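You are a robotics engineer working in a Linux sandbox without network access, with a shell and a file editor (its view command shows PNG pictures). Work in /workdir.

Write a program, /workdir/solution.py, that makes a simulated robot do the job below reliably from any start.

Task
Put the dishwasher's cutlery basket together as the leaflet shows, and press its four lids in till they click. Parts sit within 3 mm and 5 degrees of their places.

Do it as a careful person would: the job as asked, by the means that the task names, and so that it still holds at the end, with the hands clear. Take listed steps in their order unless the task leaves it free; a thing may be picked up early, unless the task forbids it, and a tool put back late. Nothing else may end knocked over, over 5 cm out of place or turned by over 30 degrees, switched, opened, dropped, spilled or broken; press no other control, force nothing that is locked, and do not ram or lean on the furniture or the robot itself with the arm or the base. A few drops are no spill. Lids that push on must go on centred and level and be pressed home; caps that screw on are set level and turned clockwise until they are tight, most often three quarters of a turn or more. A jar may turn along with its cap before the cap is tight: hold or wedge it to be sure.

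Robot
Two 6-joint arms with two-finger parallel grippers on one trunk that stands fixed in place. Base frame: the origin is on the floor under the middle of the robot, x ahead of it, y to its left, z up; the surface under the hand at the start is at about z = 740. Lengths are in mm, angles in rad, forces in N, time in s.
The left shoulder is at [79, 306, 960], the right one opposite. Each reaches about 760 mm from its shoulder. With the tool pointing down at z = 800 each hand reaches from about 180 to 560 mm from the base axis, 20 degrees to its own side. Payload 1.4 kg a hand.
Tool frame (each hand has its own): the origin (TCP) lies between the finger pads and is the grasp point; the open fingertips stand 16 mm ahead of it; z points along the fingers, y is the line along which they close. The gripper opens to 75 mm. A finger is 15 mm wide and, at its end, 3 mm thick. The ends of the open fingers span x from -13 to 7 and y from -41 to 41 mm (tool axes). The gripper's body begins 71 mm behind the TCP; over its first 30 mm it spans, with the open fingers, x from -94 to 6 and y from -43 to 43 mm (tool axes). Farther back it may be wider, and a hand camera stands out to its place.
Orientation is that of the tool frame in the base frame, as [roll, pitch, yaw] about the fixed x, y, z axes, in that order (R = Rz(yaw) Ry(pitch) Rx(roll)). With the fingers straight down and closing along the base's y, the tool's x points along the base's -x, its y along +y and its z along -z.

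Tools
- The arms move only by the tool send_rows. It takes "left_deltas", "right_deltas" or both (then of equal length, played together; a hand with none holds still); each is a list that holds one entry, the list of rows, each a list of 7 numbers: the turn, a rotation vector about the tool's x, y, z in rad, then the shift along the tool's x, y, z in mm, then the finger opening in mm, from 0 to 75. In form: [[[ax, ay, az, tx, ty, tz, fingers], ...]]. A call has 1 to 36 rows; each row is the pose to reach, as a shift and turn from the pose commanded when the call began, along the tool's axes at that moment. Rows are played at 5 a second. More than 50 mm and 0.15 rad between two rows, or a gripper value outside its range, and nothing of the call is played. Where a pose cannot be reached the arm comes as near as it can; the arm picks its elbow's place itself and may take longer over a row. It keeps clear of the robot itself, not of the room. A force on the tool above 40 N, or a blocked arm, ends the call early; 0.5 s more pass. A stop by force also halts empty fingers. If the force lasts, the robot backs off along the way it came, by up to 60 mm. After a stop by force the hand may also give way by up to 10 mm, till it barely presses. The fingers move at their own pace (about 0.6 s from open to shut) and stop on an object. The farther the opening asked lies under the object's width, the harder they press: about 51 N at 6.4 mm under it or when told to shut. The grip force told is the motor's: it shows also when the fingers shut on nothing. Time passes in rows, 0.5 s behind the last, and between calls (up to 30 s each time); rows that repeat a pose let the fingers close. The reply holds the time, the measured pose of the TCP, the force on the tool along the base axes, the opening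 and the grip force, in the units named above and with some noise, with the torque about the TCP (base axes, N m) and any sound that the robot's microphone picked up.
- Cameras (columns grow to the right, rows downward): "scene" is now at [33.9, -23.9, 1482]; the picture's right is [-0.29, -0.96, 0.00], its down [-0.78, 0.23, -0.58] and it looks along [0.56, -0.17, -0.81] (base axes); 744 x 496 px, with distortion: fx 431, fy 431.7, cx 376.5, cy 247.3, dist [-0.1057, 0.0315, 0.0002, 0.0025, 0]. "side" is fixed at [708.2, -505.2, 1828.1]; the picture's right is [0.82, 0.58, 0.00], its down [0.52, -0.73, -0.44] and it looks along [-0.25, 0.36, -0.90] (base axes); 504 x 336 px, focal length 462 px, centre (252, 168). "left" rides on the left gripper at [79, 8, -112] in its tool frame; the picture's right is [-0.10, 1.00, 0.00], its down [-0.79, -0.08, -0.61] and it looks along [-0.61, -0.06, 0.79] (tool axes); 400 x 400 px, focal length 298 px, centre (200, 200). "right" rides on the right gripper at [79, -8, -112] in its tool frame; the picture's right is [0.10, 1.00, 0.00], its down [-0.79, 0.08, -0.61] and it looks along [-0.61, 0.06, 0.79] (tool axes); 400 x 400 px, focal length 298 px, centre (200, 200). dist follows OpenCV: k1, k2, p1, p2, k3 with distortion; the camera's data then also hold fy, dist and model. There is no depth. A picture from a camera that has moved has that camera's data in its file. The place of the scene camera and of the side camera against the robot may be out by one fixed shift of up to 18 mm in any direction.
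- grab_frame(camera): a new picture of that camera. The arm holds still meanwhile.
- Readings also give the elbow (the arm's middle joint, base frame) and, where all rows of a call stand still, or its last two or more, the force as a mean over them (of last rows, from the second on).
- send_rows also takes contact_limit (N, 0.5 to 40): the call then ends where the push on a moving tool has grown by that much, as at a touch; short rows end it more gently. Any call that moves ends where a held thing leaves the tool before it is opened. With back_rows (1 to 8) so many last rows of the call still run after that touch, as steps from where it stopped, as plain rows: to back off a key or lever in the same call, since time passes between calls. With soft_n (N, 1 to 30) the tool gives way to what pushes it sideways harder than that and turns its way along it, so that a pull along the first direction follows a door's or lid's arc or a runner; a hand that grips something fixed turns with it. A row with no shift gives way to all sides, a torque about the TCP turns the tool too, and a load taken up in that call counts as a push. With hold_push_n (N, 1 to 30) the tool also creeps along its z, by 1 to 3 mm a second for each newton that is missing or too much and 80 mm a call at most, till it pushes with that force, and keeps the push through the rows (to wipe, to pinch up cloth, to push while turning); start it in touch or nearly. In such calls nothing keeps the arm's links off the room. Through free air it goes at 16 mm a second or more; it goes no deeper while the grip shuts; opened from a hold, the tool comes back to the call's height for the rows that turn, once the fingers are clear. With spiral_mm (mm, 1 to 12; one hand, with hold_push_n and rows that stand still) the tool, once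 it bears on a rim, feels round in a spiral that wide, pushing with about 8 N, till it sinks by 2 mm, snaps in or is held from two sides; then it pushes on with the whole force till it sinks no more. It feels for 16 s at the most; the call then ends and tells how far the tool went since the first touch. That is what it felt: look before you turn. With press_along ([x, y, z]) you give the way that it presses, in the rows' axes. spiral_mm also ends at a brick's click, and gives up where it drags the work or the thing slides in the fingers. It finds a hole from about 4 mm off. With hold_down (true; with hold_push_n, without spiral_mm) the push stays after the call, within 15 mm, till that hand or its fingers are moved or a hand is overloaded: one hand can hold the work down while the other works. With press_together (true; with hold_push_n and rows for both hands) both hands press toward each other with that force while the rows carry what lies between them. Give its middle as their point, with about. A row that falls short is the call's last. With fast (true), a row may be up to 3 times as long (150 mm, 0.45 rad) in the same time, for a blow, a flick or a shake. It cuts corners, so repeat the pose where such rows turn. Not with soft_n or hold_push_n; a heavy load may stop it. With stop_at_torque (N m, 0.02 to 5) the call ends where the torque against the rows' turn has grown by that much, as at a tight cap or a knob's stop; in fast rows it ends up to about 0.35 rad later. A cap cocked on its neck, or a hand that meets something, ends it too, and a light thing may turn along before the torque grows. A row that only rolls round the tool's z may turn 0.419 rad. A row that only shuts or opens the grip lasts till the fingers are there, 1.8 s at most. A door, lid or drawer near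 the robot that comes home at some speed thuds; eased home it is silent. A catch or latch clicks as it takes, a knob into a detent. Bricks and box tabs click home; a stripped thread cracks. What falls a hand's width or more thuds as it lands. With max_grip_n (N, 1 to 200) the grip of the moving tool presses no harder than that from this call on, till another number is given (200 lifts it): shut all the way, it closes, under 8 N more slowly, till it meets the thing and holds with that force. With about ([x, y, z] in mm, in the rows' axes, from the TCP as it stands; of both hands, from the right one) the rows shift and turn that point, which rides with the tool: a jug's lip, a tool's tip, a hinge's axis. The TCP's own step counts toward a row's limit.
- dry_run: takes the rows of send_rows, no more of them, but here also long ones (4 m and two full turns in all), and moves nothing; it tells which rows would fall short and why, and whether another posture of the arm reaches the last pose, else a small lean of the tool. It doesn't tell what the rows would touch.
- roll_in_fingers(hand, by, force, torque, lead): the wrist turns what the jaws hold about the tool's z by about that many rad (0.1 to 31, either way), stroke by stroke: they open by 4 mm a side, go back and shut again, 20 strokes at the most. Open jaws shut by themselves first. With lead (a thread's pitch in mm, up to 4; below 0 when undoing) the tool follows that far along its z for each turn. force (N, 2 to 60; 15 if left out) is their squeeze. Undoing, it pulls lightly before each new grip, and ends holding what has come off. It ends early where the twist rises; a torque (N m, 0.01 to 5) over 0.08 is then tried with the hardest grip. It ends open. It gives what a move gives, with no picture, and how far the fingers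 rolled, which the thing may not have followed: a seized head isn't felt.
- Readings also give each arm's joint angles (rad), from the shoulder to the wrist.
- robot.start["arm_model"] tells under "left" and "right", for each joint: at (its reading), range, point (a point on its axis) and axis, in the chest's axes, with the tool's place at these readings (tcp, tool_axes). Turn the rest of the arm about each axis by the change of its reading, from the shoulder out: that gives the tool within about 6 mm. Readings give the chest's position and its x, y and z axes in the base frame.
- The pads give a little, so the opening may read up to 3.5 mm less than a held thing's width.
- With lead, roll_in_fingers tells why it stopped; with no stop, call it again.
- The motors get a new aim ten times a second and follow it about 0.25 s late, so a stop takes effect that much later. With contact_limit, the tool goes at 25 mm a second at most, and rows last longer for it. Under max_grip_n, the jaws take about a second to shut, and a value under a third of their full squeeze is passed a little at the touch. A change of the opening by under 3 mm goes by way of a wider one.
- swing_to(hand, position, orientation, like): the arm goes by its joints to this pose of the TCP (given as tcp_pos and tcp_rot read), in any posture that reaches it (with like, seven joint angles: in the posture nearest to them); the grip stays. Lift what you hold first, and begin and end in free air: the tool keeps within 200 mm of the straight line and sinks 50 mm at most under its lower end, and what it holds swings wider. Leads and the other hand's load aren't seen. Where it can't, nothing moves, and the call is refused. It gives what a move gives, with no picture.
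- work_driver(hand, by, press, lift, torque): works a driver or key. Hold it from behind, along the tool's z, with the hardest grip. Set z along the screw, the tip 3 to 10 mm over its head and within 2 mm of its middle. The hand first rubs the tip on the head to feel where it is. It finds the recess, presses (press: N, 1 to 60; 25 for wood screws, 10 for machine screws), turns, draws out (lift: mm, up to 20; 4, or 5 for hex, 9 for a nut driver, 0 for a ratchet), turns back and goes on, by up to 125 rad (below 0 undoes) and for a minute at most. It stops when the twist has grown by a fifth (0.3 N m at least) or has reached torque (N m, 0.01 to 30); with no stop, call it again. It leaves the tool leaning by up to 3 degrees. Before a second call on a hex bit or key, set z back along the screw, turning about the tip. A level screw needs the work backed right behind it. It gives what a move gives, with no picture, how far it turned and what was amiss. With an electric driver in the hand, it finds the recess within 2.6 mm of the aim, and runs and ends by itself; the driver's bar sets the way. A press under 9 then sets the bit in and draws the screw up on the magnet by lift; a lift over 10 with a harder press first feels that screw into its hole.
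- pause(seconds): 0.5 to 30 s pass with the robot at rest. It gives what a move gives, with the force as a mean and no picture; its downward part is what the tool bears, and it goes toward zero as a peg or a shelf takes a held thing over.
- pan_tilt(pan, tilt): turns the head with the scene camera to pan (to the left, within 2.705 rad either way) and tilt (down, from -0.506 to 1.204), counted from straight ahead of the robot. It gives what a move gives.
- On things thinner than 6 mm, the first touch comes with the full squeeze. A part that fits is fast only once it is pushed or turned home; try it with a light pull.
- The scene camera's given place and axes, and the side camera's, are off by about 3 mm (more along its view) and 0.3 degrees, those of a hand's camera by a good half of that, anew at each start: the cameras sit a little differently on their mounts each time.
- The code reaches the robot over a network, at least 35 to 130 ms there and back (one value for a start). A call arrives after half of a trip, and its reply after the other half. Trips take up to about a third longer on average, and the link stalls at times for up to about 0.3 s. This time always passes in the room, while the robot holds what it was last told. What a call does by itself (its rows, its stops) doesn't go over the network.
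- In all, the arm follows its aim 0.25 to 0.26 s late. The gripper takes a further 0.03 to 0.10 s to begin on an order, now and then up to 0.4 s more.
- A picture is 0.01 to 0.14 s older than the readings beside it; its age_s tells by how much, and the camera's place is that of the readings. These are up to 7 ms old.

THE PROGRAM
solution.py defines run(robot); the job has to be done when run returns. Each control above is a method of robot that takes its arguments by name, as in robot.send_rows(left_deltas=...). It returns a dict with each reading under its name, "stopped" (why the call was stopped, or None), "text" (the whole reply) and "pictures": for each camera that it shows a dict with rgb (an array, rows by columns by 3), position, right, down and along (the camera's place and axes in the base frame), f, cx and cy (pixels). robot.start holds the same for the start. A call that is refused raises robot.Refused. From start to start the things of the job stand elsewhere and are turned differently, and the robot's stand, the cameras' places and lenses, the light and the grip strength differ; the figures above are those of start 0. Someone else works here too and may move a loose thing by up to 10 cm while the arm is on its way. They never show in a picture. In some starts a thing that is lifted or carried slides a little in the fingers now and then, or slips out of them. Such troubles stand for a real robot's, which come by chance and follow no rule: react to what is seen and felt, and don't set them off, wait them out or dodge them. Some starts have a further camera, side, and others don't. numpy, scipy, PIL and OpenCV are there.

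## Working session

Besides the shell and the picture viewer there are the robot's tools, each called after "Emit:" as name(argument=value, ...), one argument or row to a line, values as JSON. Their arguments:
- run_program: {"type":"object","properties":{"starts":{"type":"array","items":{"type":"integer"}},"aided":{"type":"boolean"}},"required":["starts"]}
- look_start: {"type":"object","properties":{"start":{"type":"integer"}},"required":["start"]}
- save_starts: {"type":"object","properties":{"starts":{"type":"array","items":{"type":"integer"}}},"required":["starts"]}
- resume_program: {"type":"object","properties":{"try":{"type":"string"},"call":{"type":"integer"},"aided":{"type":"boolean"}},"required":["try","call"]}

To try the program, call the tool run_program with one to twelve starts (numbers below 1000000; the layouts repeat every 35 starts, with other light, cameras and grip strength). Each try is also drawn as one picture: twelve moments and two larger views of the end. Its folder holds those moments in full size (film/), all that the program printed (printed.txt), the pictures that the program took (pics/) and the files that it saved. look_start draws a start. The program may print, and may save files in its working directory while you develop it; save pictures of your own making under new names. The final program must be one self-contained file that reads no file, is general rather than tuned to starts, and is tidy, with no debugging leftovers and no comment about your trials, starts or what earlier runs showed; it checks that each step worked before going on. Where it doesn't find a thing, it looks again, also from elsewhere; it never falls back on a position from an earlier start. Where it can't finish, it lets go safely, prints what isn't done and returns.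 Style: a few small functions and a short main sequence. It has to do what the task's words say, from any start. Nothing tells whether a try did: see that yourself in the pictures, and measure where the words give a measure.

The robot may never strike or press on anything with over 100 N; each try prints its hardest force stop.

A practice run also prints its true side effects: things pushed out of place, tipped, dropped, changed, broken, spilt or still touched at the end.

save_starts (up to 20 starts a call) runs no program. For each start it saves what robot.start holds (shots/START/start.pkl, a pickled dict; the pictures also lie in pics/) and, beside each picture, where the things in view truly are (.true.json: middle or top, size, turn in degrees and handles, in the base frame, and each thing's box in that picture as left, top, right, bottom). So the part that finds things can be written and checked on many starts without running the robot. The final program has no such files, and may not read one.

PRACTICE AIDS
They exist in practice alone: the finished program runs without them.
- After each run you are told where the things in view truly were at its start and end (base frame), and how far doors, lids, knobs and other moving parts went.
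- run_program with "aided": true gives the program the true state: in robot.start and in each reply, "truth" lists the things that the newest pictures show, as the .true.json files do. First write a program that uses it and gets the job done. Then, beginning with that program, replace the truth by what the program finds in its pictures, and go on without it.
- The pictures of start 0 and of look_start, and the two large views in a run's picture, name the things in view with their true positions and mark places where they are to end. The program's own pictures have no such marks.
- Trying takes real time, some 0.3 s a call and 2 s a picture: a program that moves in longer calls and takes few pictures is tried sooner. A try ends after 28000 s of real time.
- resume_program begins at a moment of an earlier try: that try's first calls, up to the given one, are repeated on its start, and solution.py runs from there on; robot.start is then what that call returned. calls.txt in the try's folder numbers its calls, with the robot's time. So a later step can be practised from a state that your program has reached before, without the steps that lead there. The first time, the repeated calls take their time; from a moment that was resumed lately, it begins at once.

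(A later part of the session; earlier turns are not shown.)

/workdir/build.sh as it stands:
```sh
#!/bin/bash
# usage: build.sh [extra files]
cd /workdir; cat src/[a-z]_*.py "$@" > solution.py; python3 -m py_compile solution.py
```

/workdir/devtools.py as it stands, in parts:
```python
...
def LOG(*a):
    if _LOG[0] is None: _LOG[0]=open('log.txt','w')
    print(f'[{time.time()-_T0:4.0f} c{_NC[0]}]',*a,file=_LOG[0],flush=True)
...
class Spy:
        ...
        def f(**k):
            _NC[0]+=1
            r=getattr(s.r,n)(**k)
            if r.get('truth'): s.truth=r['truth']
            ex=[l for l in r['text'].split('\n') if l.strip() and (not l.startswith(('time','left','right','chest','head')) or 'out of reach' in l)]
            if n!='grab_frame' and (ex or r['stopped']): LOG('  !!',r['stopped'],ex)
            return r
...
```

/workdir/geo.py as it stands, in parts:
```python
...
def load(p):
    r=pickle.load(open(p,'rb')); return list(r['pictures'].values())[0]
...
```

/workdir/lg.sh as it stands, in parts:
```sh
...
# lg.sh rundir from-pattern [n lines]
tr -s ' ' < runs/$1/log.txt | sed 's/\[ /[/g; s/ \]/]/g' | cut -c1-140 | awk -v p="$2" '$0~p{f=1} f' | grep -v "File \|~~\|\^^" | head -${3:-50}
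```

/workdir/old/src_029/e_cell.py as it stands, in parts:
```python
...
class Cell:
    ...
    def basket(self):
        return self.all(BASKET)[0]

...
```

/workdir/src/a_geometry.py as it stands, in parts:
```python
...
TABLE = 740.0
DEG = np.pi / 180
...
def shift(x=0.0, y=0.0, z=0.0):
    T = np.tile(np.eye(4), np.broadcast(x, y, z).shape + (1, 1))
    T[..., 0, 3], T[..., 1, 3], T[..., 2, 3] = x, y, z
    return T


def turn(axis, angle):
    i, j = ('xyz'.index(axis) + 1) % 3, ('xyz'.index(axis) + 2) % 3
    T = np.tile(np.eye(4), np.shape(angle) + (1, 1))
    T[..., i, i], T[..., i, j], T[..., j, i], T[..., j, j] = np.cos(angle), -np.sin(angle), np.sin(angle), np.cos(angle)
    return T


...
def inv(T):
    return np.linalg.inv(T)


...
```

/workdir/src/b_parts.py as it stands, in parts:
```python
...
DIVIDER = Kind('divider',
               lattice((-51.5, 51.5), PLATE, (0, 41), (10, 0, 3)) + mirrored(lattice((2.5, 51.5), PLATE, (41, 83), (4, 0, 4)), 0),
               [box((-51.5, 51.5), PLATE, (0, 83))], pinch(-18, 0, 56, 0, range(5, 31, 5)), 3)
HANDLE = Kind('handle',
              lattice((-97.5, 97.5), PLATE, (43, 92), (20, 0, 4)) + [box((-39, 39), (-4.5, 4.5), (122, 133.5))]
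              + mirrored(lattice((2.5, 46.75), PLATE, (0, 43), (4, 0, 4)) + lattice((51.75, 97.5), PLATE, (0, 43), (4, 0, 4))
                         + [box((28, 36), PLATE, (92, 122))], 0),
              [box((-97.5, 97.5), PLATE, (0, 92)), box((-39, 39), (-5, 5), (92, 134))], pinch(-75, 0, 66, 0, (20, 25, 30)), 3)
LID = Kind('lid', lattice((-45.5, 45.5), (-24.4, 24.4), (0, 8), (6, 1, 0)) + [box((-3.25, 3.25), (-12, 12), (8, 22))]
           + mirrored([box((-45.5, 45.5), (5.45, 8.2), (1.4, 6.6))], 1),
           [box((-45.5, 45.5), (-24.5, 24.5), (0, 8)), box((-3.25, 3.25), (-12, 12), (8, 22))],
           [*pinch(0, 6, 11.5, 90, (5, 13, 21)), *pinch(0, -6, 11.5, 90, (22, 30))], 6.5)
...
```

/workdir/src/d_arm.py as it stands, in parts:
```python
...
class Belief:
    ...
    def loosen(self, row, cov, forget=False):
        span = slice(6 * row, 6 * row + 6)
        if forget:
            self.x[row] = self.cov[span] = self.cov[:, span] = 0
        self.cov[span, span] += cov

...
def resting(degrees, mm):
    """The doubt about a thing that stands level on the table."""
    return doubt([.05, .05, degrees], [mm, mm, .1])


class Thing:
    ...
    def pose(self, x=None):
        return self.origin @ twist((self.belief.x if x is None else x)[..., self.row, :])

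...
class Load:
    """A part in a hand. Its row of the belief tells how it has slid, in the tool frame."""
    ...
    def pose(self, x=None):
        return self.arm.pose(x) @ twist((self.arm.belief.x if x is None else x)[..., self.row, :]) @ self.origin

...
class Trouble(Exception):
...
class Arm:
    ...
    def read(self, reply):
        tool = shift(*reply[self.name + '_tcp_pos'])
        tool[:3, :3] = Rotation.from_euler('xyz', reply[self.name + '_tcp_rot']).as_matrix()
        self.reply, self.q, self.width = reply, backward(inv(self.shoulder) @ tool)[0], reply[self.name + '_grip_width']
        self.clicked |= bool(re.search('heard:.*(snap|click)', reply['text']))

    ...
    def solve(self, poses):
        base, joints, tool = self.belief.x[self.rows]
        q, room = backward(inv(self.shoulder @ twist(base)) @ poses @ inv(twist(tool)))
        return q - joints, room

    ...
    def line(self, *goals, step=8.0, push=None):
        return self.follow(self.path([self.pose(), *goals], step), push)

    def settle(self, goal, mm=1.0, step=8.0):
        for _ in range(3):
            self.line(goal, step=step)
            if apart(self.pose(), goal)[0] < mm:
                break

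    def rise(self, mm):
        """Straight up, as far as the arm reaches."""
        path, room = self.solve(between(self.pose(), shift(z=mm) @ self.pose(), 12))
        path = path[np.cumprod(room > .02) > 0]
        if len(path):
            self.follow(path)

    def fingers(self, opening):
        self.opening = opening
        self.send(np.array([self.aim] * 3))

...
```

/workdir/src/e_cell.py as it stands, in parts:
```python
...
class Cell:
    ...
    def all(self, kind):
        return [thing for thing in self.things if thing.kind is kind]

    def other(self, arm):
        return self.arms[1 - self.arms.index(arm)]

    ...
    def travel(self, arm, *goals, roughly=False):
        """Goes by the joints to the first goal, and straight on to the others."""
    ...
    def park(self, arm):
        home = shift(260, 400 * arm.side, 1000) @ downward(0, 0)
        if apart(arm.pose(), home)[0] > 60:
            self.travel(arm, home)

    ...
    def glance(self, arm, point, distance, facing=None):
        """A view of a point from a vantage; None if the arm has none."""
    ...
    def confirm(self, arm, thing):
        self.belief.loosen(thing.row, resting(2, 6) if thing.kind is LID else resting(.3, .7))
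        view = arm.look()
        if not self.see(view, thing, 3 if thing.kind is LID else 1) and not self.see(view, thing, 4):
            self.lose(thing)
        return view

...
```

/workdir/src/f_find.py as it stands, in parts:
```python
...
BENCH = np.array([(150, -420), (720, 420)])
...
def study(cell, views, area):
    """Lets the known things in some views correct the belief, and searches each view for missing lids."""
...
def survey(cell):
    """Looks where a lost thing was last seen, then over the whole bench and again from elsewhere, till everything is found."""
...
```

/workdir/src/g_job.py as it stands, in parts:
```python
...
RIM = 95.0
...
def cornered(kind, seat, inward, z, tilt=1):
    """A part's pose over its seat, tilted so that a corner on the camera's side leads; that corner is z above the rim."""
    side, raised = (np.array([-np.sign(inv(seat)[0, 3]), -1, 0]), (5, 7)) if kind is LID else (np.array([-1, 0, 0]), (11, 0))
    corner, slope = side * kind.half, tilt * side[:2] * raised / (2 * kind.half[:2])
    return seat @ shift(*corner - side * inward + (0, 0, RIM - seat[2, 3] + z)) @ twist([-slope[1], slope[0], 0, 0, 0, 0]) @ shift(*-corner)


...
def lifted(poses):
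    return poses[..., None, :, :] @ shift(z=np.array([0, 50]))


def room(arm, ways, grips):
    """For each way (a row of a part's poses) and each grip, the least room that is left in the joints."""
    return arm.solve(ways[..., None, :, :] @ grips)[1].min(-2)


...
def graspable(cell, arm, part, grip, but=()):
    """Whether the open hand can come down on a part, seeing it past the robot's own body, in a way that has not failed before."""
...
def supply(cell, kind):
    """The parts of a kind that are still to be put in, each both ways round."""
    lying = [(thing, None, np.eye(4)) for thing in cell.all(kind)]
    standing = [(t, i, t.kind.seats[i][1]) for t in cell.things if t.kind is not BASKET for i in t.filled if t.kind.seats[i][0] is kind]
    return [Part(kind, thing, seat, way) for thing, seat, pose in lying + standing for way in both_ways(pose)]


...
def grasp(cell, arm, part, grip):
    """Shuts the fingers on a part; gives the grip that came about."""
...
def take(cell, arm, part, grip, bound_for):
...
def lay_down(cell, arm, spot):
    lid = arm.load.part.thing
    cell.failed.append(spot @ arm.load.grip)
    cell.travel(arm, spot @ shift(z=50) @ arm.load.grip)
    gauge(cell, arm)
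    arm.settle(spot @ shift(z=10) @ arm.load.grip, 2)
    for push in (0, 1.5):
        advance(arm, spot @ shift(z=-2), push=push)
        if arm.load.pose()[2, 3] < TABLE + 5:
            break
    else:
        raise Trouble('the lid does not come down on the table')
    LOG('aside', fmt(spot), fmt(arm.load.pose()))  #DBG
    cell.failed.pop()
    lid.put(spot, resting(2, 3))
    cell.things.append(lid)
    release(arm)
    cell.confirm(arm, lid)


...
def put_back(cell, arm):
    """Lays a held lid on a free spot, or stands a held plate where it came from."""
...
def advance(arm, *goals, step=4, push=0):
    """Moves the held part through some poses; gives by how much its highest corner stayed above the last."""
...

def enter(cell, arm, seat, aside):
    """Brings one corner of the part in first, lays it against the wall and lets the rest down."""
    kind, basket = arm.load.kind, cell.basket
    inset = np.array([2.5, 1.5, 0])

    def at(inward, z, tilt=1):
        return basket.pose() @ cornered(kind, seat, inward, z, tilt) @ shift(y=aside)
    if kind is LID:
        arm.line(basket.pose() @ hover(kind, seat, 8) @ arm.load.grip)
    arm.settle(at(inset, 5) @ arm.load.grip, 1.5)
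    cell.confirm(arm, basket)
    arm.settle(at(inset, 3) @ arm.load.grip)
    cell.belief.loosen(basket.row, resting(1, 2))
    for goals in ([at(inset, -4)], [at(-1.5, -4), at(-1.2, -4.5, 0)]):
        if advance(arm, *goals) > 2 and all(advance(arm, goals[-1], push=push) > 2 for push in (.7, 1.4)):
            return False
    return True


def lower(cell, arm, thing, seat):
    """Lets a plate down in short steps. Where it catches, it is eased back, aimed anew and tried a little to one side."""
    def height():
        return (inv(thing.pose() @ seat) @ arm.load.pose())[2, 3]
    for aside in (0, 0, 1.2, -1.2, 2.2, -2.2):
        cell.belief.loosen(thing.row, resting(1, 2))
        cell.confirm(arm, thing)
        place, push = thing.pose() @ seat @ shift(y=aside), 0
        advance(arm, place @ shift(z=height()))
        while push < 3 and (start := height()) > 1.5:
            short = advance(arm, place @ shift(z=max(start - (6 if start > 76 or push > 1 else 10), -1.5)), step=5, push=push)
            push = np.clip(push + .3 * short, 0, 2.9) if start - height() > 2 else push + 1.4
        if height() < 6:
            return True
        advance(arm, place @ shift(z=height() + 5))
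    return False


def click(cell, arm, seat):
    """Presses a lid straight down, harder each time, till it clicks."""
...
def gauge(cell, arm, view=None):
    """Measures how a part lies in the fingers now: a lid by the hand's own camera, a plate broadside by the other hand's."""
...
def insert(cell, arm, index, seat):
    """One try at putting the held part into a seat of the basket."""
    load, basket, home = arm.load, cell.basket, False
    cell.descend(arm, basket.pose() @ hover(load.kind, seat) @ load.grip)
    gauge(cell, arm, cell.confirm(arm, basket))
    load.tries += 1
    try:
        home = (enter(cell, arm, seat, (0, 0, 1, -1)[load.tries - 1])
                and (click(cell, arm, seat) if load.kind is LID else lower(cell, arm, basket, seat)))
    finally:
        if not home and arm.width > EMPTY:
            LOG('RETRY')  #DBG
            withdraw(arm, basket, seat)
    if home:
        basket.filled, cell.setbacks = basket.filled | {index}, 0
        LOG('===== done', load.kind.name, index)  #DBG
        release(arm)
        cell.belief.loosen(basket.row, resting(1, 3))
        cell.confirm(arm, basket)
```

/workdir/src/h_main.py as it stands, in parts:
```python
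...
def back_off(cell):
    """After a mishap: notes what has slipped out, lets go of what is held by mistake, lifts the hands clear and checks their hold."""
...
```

Emit:
run_program(
  starts=[1015,68,24,1,27,1021],
  aided=true,
)

```text
start 1015: the program ran to its end; ended at 1362 s after 917 calls; force stops 0; side effects: none; picture: runs/035_start1015/film.png
truly, at the start (base frame, mm): dishwasher cutlery basket middle [560.0, -107.0, 787.0], turned -95.0 degrees; basket divider middle [535.0, 136.0, 787.0], turned 9.0 degrees; basket divider middle [542.0, 97.0, 787.0], turned 9.0 degrees; basket divider middle [548.0, 57.0, 787.0], turned 9.0 degrees; basket handle middle [528.0, -315.0, 813.0], turned 27.0 degrees; slotted basket lid middle [314.0, 127.0, 751.0], turned -176.0 degrees; slotted basket lid middle [417.0, -120.0, 751.0], turned -117.0 degrees; slotted basket lid middle [350.0, -226.0, 751.0], turned 9.0 degrees; slotted basket lid middle [372.0, -321.0, 751.0], turned 4.0 degrees; gear cover middle [328.0, 451.0, 752.0], turned -90.0 degrees; toothed window arm middle [324.0, 280.0, 746.0], turned -88.0 degrees; bronze foot bearing middle [425.0, 406.0, 746.0], turned -90.0 degrees; thumb nut middle [425.0, 466.0, 747.0], turned -90.0 degrees; toothed window arm middle [408.0, 280.0, 746.0], turned -93.0 degrees; handle stand middle [528.0, -315.0, 751.0], turned 27.0 degrees; spacer ring middle [500.0, 261.0, 744.0], turned -90.0 degrees
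truly, at the end (base frame, mm): dishwasher cutlery basket middle [408.0, -152.0, 787.0], turned -133.0 degrees; basket divider middle [535.0, 136.0, 787.0], turned 9.0 degrees; basket divider middle [542.0, 97.0, 787.0], turned 9.0 degrees; basket divider middle [548.0, 57.0, 787.0], turned 9.0 degrees; basket handle middle [408.0, -152.0, 811.0], turned 47.0 degrees; slotted basket lid middle [314.0, 127.0, 751.0], turned -176.0 degrees; slotted basket lid middle [319.0, -13.0, 751.0], turned -120.0 degrees; slotted basket lid middle [428.0, 55.0, 751.0], turned 90.0 degrees; slotted basket lid middle [327.0, -353.0, 751.0], turned -179.0 degrees; handle stand middle [528.0, -315.0, 751.0], turned 27.0 degrees; gear cover middle [328.0, 451.0, 752.0], turned -90.0 degrees; toothed window arm middle [324.0, 280.0, 746.0], turned -88.0 degrees; bronze foot bearing middle [425.0, 406.0, 746.0], turned -90.0 degrees; thumb nut middle [425.0, 466.0, 747.0], turned -90.0 degrees; toothed window arm middle [408.0, 280.0, 746.0], turned -93.0 degrees; gear top plate middle [328.0, 651.0, 748.0], turned -92.0 degrees

start 68: the program ran to its end; ended at 272 s after 181 calls; force stops 0; side effects: cb spine is still touched; picture: runs/035_start68/film.png
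truly, at the start (base frame, mm): dishwasher cutlery basket middle [445.0, -48.0, 787.0], turned 62.0 degrees; basket divider middle [331.0, 235.0, 787.0], turned -17.0 degrees; basket divider middle [320.0, 196.0, 787.0], turned -17.0 degrees; basket divider middle [308.0, 158.0, 787.0], turned -17.0 degrees; basket handle middle [395.0, -230.0, 813.0], turned -9.0 degrees; slotted basket lid middle [205.0, 223.0, 751.0], turned 71.0 degrees; slotted basket lid middle [238.0, 33.0, 751.0], turned 162.0 degrees; slotted basket lid middle [233.0, -96.0, 751.0], turned 38.0 degrees; slotted basket lid middle [231.0, -214.0, 751.0], turned 36.0 degrees; handle stand middle [395.0, -230.0, 751.0], turned -9.0 degrees; divider stand middle [320.0, 196.0, 751.0], turned -17.0 degrees; bamboo linen tray middle [400.0, -455.0, 762.0], turned -90.0 degrees; spacer ring middle [400.0, 303.0, 744.0], turned -90.0 degrees; track shoe middle [460.0, 303.0, 746.0], turned -90.0 degrees; spacer ring middle [400.0, 361.0, 744.0], turned -90.0 degrees; toothed window arm middle [308.0, 380.0, 746.0], turned -93.0 degrees
truly, at the end (base frame, mm): dishwasher cutlery basket middle [437.0, -55.0, 787.0], turned 63.0 degrees; basket divider middle [331.0, 235.0, 787.0], turned -17.0 degrees; basket divider middle [320.0, 196.0, 787.0], turned -17.0 degrees; basket divider middle [308.0, 158.0, 787.0], turned -17.0 degrees; basket handle middle [396.0, -203.0, 960.0], turned 64.0 degrees; slotted basket lid middle [205.0, 223.0, 751.0], turned 71.0 degrees; slotted basket lid middle [238.0, 33.0, 751.0], turned 162.0 degrees; slotted basket lid middle [233.0, -96.0, 751.0], turned 38.0 degrees; slotted basket lid middle [231.0, -214.0, 751.0], turned 36.0 degrees; handle stand middle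 [394.0, -231.0, 751.0], turned -9.0 degrees; toothed window arm middle [224.0, 380.0, 746.0], turned -88.0 degrees; toothed window arm middle [308.0, 380.0, 746.0], turned -93.0 degrees; bamboo linen tray middle [400.0, -455.0, 762.0], turned -90.0 degrees; gear cover middle [228.0, 551.0, 752.0], turned -90.0 degrees; spacer ring middle [400.0, 361.0, 744.0], turned -90.0 degrees; spacer ring middle [400.0, 303.0, 744.0], turned -90.0 degrees

start 24: the program ran to its end; ended at 414 s after 206 calls; force stops 0; side effects: cb spine is still touched; picture: runs/035_start24/film.png
truly, at the start (base frame, mm): dishwasher cutlery basket middle [615.0, -19.0, 787.0], turned 20.0 degrees; basket divider middle [553.0, 218.0, 787.0], turned 0.0 degrees; basket divider middle [553.0, 178.0, 787.0], turned 0.0 degrees; basket divider middle [553.0, 138.0, 787.0], turned 0.0 degrees; basket handle middle [545.0, -178.0, 813.0], turned 14.0 degrees; slotted basket lid middle [435.0, 283.0, 751.0], turned -60.0 degrees; slotted basket lid middle [421.0, 127.0, 751.0], turned -171.0 degrees; slotted basket lid middle [437.0, -26.0, 751.0], turned -90.0 degrees; slotted basket lid middle [399.0, -173.0, 751.0], turned -105.0 degrees; toothed window arm middle [424.0, 430.0, 746.0], turned -88.0 degrees; gear cover middle [428.0, 601.0, 752.0], turned -90.0 degrees; handle stand middle [545.0, -178.0, 751.0], turned 14.0 degrees; toothed window arm middle [508.0, 430.0, 746.0], turned -93.0 degrees; bronze foot bearing middle [525.0, 556.0, 746.0], turned -90.0 degrees; thumb nut middle [525.0, 616.0, 747.0], turned -90.0 degrees; spacer ring middle [600.0, 411.0, 744.0], turned -90.0 degrees
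truly, at the end (base frame, mm): dishwasher cutlery basket middle [458.0, -23.0, 787.0], turned 74.0 degrees; basket divider middle [553.0, 218.0, 787.0], turned 0.0 degrees; basket divider middle [553.0, 178.0, 787.0], turned 0.0 degrees; basket divider middle [553.0, 138.0, 787.0], turned 0.0 degrees; basket handle middle [451.0, -27.0, 970.0], turned 74.0 degrees; slotted basket lid middle [435.0, 283.0, 751.0], turned -60.0 degrees; slotted basket lid middle [414.0, 167.0, 751.0], turned 180.0 degrees; slotted basket lid middle [652.0, 297.0, 751.0], turned -90.0 degrees; slotted basket lid middle [543.0, 315.0, 751.0], turned -180.0 degrees; toothed window arm middle [424.0, 430.0, 746.0], turned -88.0 degrees; handle stand middle [545.0, -178.0, 751.0], turned 14.0 degrees; gear cover middle [428.0, 601.0, 752.0], turned -90.0 degrees; toothed window arm middle [508.0, 430.0, 746.0], turned -93.0 degrees; divider stand middle [553.0, 178.0, 751.0], turned 0.0 degrees; bronze foot bearing middle [525.0, 556.0, 746.0], turned -90.0 degrees; thumb nut middle [525.0, 616.0, 747.0], turned -90.0 degrees

start 1: the program ran to its end; ended at 533 s after 330 calls; force stops 0; side effects: none; picture: runs/035_start1/film.png
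truly, at the start (base frame, mm): dishwasher cutlery basket middle [430.0, -94.0, 787.0], turned 34.0 degrees; basket divider middle [415.0, 136.0, 787.0], turned 4.0 degrees; basket divider middle [418.0, 96.0, 787.0], turned 4.0 degrees; basket divider middle [421.0, 56.0, 787.0], turned 4.0 degrees; basket handle middle [438.0, -308.0, 813.0], turned 0.0 degrees; slotted basket lid middle [209.0, -135.0, 751.0], turned -16.0 degrees; slotted basket lid middle [231.0, 149.0, 751.0], turned -131.0 degrees; slotted basket lid middle [223.0, 34.0, 751.0], turned 98.0 degrees; slotted basket lid middle [274.0, -276.0, 751.0], turned -119.0 degrees; handle stand middle [438.0, -308.0, 751.0], turned 0.0 degrees; divider stand middle [418.0, 96.0, 751.0], turned 4.0 degrees; spacer ring middle [400.0, 253.0, 744.0], turned -90.0 degrees; bamboo linen tray middle [400.0, -505.0, 762.0], turned -90.0 degrees; track shoe middle [460.0, 253.0, 746.0], turned -90.0 degrees; spacer ring middle [400.0, 311.0, 744.0], turned -90.0 degrees; toothed window arm middle [308.0, 330.0, 746.0], turned -93.0 degrees
truly, at the end (base frame, mm): dishwasher cutlery basket middle [420.0, -94.0, 787.0], turned -1.0 degrees; basket divider middle [415.0, 136.0, 787.0], turned 4.0 degrees; basket divider middle [418.0, 96.0, 787.0], turned 4.0 degrees; basket divider middle [421.0, 56.0, 787.0], turned 4.0 degrees; basket handle middle [415.0, -99.0, 855.0], turned 3.0 degrees; slotted basket lid middle [209.0, -135.0, 751.0], turned -16.0 degrees; slotted basket lid middle [231.0, 149.0, 751.0], turned -131.0 degrees; slotted basket lid middle [223.0, 34.0, 751.0], turned 98.0 degrees; slotted basket lid middle [274.0, -276.0, 751.0], turned -119.0 degrees; toothed window arm middle [308.0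, 330.0, 746.0], turned -93.0 degrees; toothed window arm middle [224.0, 330.0, 746.0], turned -88.0 degrees; bronze foot bearing middle [325.0, 456.0, 746.0], turned -90.0 degrees; gear cover middle [228.0, 501.0, 752.0], turned -90.0 degrees; thumb nut middle [325.0, 516.0, 747.0], turned -90.0 degrees; divider stand middle [418.0, 96.0, 751.0], turned 4.0 degrees; leaflet middle [673.0, -53.0, 873.0], turned -90.0 degrees

start 27: the program ran to its end; ended at 1267 s after 855 calls; force stops 0; side effects: none; picture: runs/035_start27/film.png
truly, at the start (base frame, mm): dishwasher cutlery basket middle [508.0, -135.0, 787.0], turned 11.0 degrees; basket divider middle [570.0, 196.0, 787.0], turned -2.0 degrees; basket divider middle [568.0, 156.0, 787.0], turned -2.0 degrees; basket divider middle [567.0, 116.0, 787.0], turned -2.0 degrees; basket handle middle [519.0, -296.0, 813.0], turned -15.0 degrees; slotted basket lid middle [341.0, 2.0, 751.0], turned 170.0 degrees; slotted basket lid middle [471.0, 21.0, 751.0], turned -151.0 degrees; slotted basket lid middle [330.0, -93.0, 751.0], turned -171.0 degrees; slotted basket lid middle [335.0, -287.0, 751.0], turned -155.0 degrees; gear cover middle [328.0, 501.0, 752.0], turned -90.0 degrees; toothed window arm middle [324.0, 330.0, 746.0], turned -88.0 degrees; toothed window arm middle [408.0, 330.0, 746.0], turned -93.0 degrees; bronze foot bearing middle [425.0, 456.0, 746.0], turned -90.0 degrees; thumb nut middle [425.0, 516.0, 747.0], turned -90.0 degrees; handle stand middle [519.0, -296.0, 751.0], turned -15.0 degrees; spacer ring middle [500.0, 311.0, 744.0], turned -90.0 degrees
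truly, at the end (base frame, mm): dishwasher cutlery basket middle [394.0, -121.0, 787.0], turned 14.0 degrees; basket divider middle [570.0, 196.0, 787.0], turned -2.0 degrees; basket divider middle [568.0, 156.0, 787.0], turned -2.0 degrees; basket divider middle [567.0, 116.0, 787.0], turned -2.0 degrees; basket handle middle [394.0, -122.0, 811.0], turned 14.0 degrees; slotted basket lid middle [341.0, 2.0, 751.0], turned 170.0 degrees; slotted basket lid middle [471.0, 21.0, 751.0], turned -151.0 degrees; slotted basket lid middle [329.0, 95.0, 751.0], turned -179.0 degrees; slotted basket lid middle [335.0, -287.0, 751.0], turned -155.0 degrees; toothed window arm middle [324.0, 330.0, 746.0], turned -88.0 degrees; gear cover middle [328.0, 501.0, 752.0], turned -90.0 degrees; handle stand middle [518.0, -298.0, 751.0], turned -15.0 degrees; toothed window arm middle [408.0, 330.0, 746.0], turned -93.0 degrees; bronze foot bearing middle [425.0, 456.0, 746.0], turned -90.0 degrees; thumb nut middle [425.0, 516.0, 747.0], turned -90.0 degrees; spacer ring middle [500.0, 311.0, 744.0], turned -90.0 degrees

start 1021: the program ran to its end; ended at 189 s after 106 calls; force stops 0; side effects: cb spine is still touched; picture: runs/035_start1021/film.png
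truly, at the start (base frame, mm): dishwasher cutlery basket middle [513.0, -12.0, 787.0], turned 93.0 degrees; basket divider middle [523.0, 243.0, 787.0], turned -1.0 degrees; basket divider middle [522.0, 203.0, 787.0], turned -1.0 degrees; basket divider middle [521.0, 163.0, 787.0], turned -1.0 degrees; basket handle middle [429.0, -224.0, 813.0], turned -29.0 degrees; slotted basket lid middle [385.0, 106.0, 751.0], turned -61.0 degrees; slotted basket lid middle [384.0, -52.0, 751.0], turned 73.0 degrees; slotted basket lid middle [279.0, -95.0, 751.0], turned 160.0 degrees; slotted basket lid middle [274.0, -233.0, 751.0], turned 141.0 degrees; toothed window arm middle [274.0, 380.0, 746.0], turned -88.0 degrees; gear cover middle [278.0, 551.0, 752.0], turned -90.0 degrees; toothed window arm middle [358.0, 380.0, 746.0], turned -93.0 degrees; bronze foot bearing middle [375.0, 506.0, 746.0], turned -90.0 degrees; thumb nut middle [375.0, 566.0, 747.0], turned -90.0 degrees; spacer ring middle [450.0, 361.0, 744.0], turned -90.0 degrees; handle stand middle [429.0, -224.0, 751.0], turned -29.0 degrees
truly, at the end (base frame, mm): dishwasher cutlery basket middle [492.0, -23.0, 787.0], turned 90.0 degrees; basket divider middle [523.0, 243.0, 787.0], turned -1.0 degrees; basket divider middle [522.0, 203.0, 787.0], turned -1.0 degrees; basket divider middle [521.0, 163.0, 787.0], turned -1.0 degrees; basket handle middle [491.0, -26.0, 950.0], turned 90.0 degrees; slotted basket lid middle [346.0, 193.0, 751.0], turned -62.0 degrees; slotted basket lid middle [384.0, -52.0, 751.0], turned 73.0 degrees; slotted basket lid middle [279.0, -95.0, 751.0], turned 160.0 degrees; slotted basket lid middle [274.0, -233.0, 751.0], turned 141.0 degrees; leaflet middle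 [696.0, -56.0, 873.0], turned -90.0 degrees; handle stand middle [428.0, -226.0, 751.0], turned -29.0 degrees; toothed window arm middle [274.0, 380.0, 746.0], turned -88.0 degrees; toothed window arm middle [358.0, 380.0, 746.0], turned -93.0 degrees; gear cover middle [278.0, 551.0, 752.0], turned -90.0 degrees; bronze foot bearing middle [375.0, 506.0, 746.0], turned -90.0 degrees; spacer ring middle [450.0, 361.0, 744.0], turned -90.0 degrees
```

```bash
cd /workdir && for s in 1015 68 24 1 27 1021; do echo "$s: $(grep -h RESULT runs/035_start$s/log.txt | sed 's/.*RESULT//' | cut -c1-700)"; done
```

```text
1015:  <the basket is not where it was> B -2/1 -3/0; A -1/-0 -1/-1; B -1/3 -3/2; A -1/-0 -2/-0; B -1/-0 -2/-0; A -1/1 -2/0; B -0/-0 -2/1; A -1/-0 -1/0; B -2/1 -2/-1; A 0/-0 -0/0; B -0/-0 -1/-1; A -1/-0 -1/-0; B 0/-0 0/0; A -1/-1 -1/-0; B -1/-0 -1/-1; A -0/0 -0/-0; B 0/1 -1/2; A -1/-1 -1/-1; B -1/-0 -1/0; A -0/-1 -1/-0;
68:  B -1/-0 -1/1; A -0/-0 -1/-1; B -0/1 -1/0; A -0/-0 -1/-1; TypeError('Value after * must be an iterable, not NoneType')
24:  <the lid is not where it was> B -1/-0 -4/-0; <the basket is not where it was> <the basket is not where it was> <the basket is not where it was> <the basket is not where it was> <the basket is not where it was> <the basket is not where it was> Trouble('gave up')
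1:  B -0/-0 -1/-0; A -0/-0 -2/-0; B -1/-0 -1/2; A -1/0 -2/-1; B -0/-1 -2/-0; A -0/-1 -1/-1; B -0/-0 -1/-0; <the handle slipped out of the right hand> Trouble('the handle slipped out of the right hand')
27:  B -1/1 -2/-0; A -1/-0 -3/-1; B -2/1 -3/-1; A -1/-0 -2/-0; B -1/-0 -3/3; A -1/-0 -3/-0; B -1/-1 -1/-1; A 0/-0 -1/-1; B -1/-0 -1/-0; A -0/-0 -2/-1; B -1/-0 -1/-0; A -0/-1 -2/-1; B -0/0 -1/-1; A -1/-1 -1/-1; B 0/0 -1/-1; A 1/-1 1/-1; B -0/-0 -0/-1; A 0/-1 -1/-0; B -1/-0 -0/-0; A 1/-0 -0/1;
1021:  <the lid is not where it was> Bfar A -2/-0 -2/-1; retry TypeError('Value after * must be an iterable, not NoneType')
```

```bash
cd /workdir && python3 - <<'E'
def sub(p,old,new):
    s=open(p).read()
    assert s.count(old)==1,(p,old,s.count(old))
    open(p,'w').write(s.replace(old,new))
sub('src/g_job.py','''    gauge(cell, arm)
    arm.line(thing.pose() @ pose @ shift(z=22) @ arm.load.grip)
    lower(cell, arm, thing, pose)
    thing.filled |= {seat}
''','''    gauge(cell, arm)
    if not any(feed(cell, arm, thing, pose @ shift(y=aside)) for aside in (0, 0, 1.2, -1.2, 2.4, -2.4)):
        raise Trouble(f'the {kind.name} does not go back into its slot')
    thing.filled |= {seat}
''')
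sub('src/g_job.py','''def enter(cell, arm, seat, aside):''','''def coax(arm, *goals):
    """Moves the held part through some poses, with a light push if need be; tells whether it got there."""
    return advance(arm, *goals) < 2 or any(advance(arm, goals[-1], push=push) < 2 for push in (.7, 1.4))


def feed(cell, arm, stand, seat):
    """Lets a plate into a stand's slot, one end first; tells whether it went in."""
    def at(z, tilt=1):
        return stand.pose() @ cornered(arm.load.kind, seat, 0, z - RIM, tilt)
    arm.settle(at(27) @ arm.load.grip, 1.5)
    cell.belief.loosen(stand.row, resting(1, 2))
    cell.confirm(arm, stand)
    arm.settle(at(25) @ arm.load.grip)
    return coax(arm, at(15)) and coax(arm, at(9)) and coax(arm, at(6, 0))


def enter(cell, arm, seat, aside):''')
sub('src/g_job.py','''    for goals in ([at(inset, -4)], [at(-1.5, -4), at(-1.2, -4.5, 0)]):
        if advance(arm, *goals) > 2 and all(advance(arm, goals[-1], push=push) > 2 for push in (.7, 1.4)):
            return False
    return True
''','''    return coax(arm, at(inset, -4)) and coax(arm, at(-1.5, -4), at(-1.2, -4.5, 0))
''')
sub('src/g_job.py','''def lower(cell, arm, thing, seat):
    """Lets a plate down in short steps. Where it catches, it is eased back, aimed anew and tried a little to one side."""
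    def height():
        return (inv(thing.pose() @ seat) @ arm.load.pose())[2, 3]
    for aside in (0, 0, 1.2, -1.2, 2.2, -2.2):
        cell.belief.loosen(thing.row, resting(1, 2))
        cell.confirm(arm, thing)
        place, push = thing.pose() @ seat @ shift(y=aside), 0
''','''def lower(cell, arm, seat):
    """Lets a plate down in short steps. Where it catches, it is eased back, aimed anew and tried a little to one side."""
    def height():
        return (inv(cell.basket.pose() @ seat) @ arm.load.pose())[2, 3]
    for aside in (0, 0, 1.2, -1.2, 2.2, -2.2):
        cell.belief.loosen(cell.basket.row, resting(1, 2))
        cell.confirm(arm, cell.basket)
        place, push = cell.basket.pose() @ seat @ shift(y=aside), 0
''')
sub('src/g_job.py','''        home = (enter(cell, arm, seat, (0, 0, 1, -1)[load.tries - 1])
                and (click(cell, arm, seat) if load.kind is LID else lower(cell, arm, basket, seat)))
''','''        home = enter(cell, arm, seat, (0, 0, 1, -1)[load.tries - 1]) and (click if load.kind is LID else lower)(cell, arm, seat)
''')
E
cat > exp8.py <<'E'


def dump(cell,views,name,extra):
    pickle.dump(dict(x=cell.belief.x,cov=cell.belief.cov,mounts=[a.mount for a in cell.arms],qs=[a.q for a in cell.arms],area=cell.area,
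        things=[(t.kind.name,t.filled,t.origin,t.row) for t in cell.things],
        views=[dict(rgb=v.rgb,f=v.focal,cx=v.centre[0]+.5,cy=v.centre[1]+.5,q=v.q,arm=v.arm.name) for v in views],**extra),open(name+'.pkl','wb'))
def run(robot):
    spy=Spy(robot);cell=Cell(spy);out=[]
    rng=np.random.default_rng(int(abs(robot.start['left_tcp_pos'][0]*1000+robot.start['right_tcp_pos'][1]*77)))
    def truth(name):
        g=spy.grab_frame(camera='scene')
        return [t for t in g['truth'] if name in t['name']]
    def attempt(f):
        for _ in range(4):
            try:
                if cell.missing: survey(cell)
                return f()
            except Trouble as t:
                out.append(f'<{t}>');LOG('TROUBLE',t)
                if 'slipped' in str(t): raise
                back_off(cell)
        raise Trouble('gave up')
    def hold(kind,lift=True):
        parts=supply(cell,kind);parts=parts[2*rng.integers(len(parts)//2):][:2]
        opts=[(room(arm,lifted(p.thing.pose()@p.pose),g[None])[0],k,arm,p,g) for arm in cell.arms for p in parts for k,g in enumerate(kind.grips)]
        r,_,arm,part,grip=next(o for o in sorted(opts,key=lambda o:-o[0]) if graspable(cell,*o[2:]))
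        if lift: take(cell,arm,part,grip,3)
        else: arm.load=Load(arm,part,grasp(cell,arm,part,grip),3);part.thing.filled-={part.seat}
        return arm
    def toward(arm,k):
        d=cell.basket.pose()[:2,3]-arm.load.pose()[:2,3];return shift(*d*k)@arm.pose()
    def collect(kind,arm):
        last=arm.load.pose();arm.load=None;arm.rise(60);views=[]
        for a in cell.arms:
            cell.park(cell.other(a))
            for aim in ((0,0),(-60,60*a.side),(50,-70*a.side)):
                if v:=cell.glance(a,(*last[:2,3]+aim,TABLE),400): views.append(v);study(cell,[v],BENCH)
        for a in cell.arms: cell.park(a)
        t=truth('basket '+kind.name);dump(cell,views,'fallen_'+kind.name,dict(last=last,truth=t,kind=kind.name))
        out.append(str([(x['centre'],x['tilt']) for x in t if x['tilt']>3]))
    try:
        for kind,n in ((DIVIDER,2),(HANDLE,3)):
            try:
                for i in range(n):
                    arm=attempt(lambda:hold(kind));n0=_NC[0]
                    goal=toward(arm,.4)
                    if arm.solve(goal)[1]>.03: cell.travel(arm,goal)
                    attempt(lambda:put_back(cell,arm));out.append(f'{kind.name[0]}{_NC[0]-n0}')
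            except Trouble as t:
                out.append(str(t));collect(kind,next(a for a in cell.arms if a.load))
        for kind in (HANDLE,DIVIDER):
            if not supply(cell,kind): continue
            arm=attempt(lambda:hold(kind,False));z=rng.uniform(40,200);arm.rise(min(z,150))
            goal=(toward(arm,(z-150)/70) if z>150 else arm.pose())@turn('y',rng.uniform(0,12)*DEG)
            if arm.solve(goal)[1]>.03: arm.line(goal)
            load,arm.load=arm.load,None;arm.fingers(25.);arm.load=load;out.append(f'drop{z:.0f}');collect(kind,arm)
    except Exception as e:
        out.append(repr(e));LOG(traceback.format_exc())
    LOG('RESULT',' '.join(out))
E
./build.sh devtools.py exp8.py
```

```text
(no output)
```

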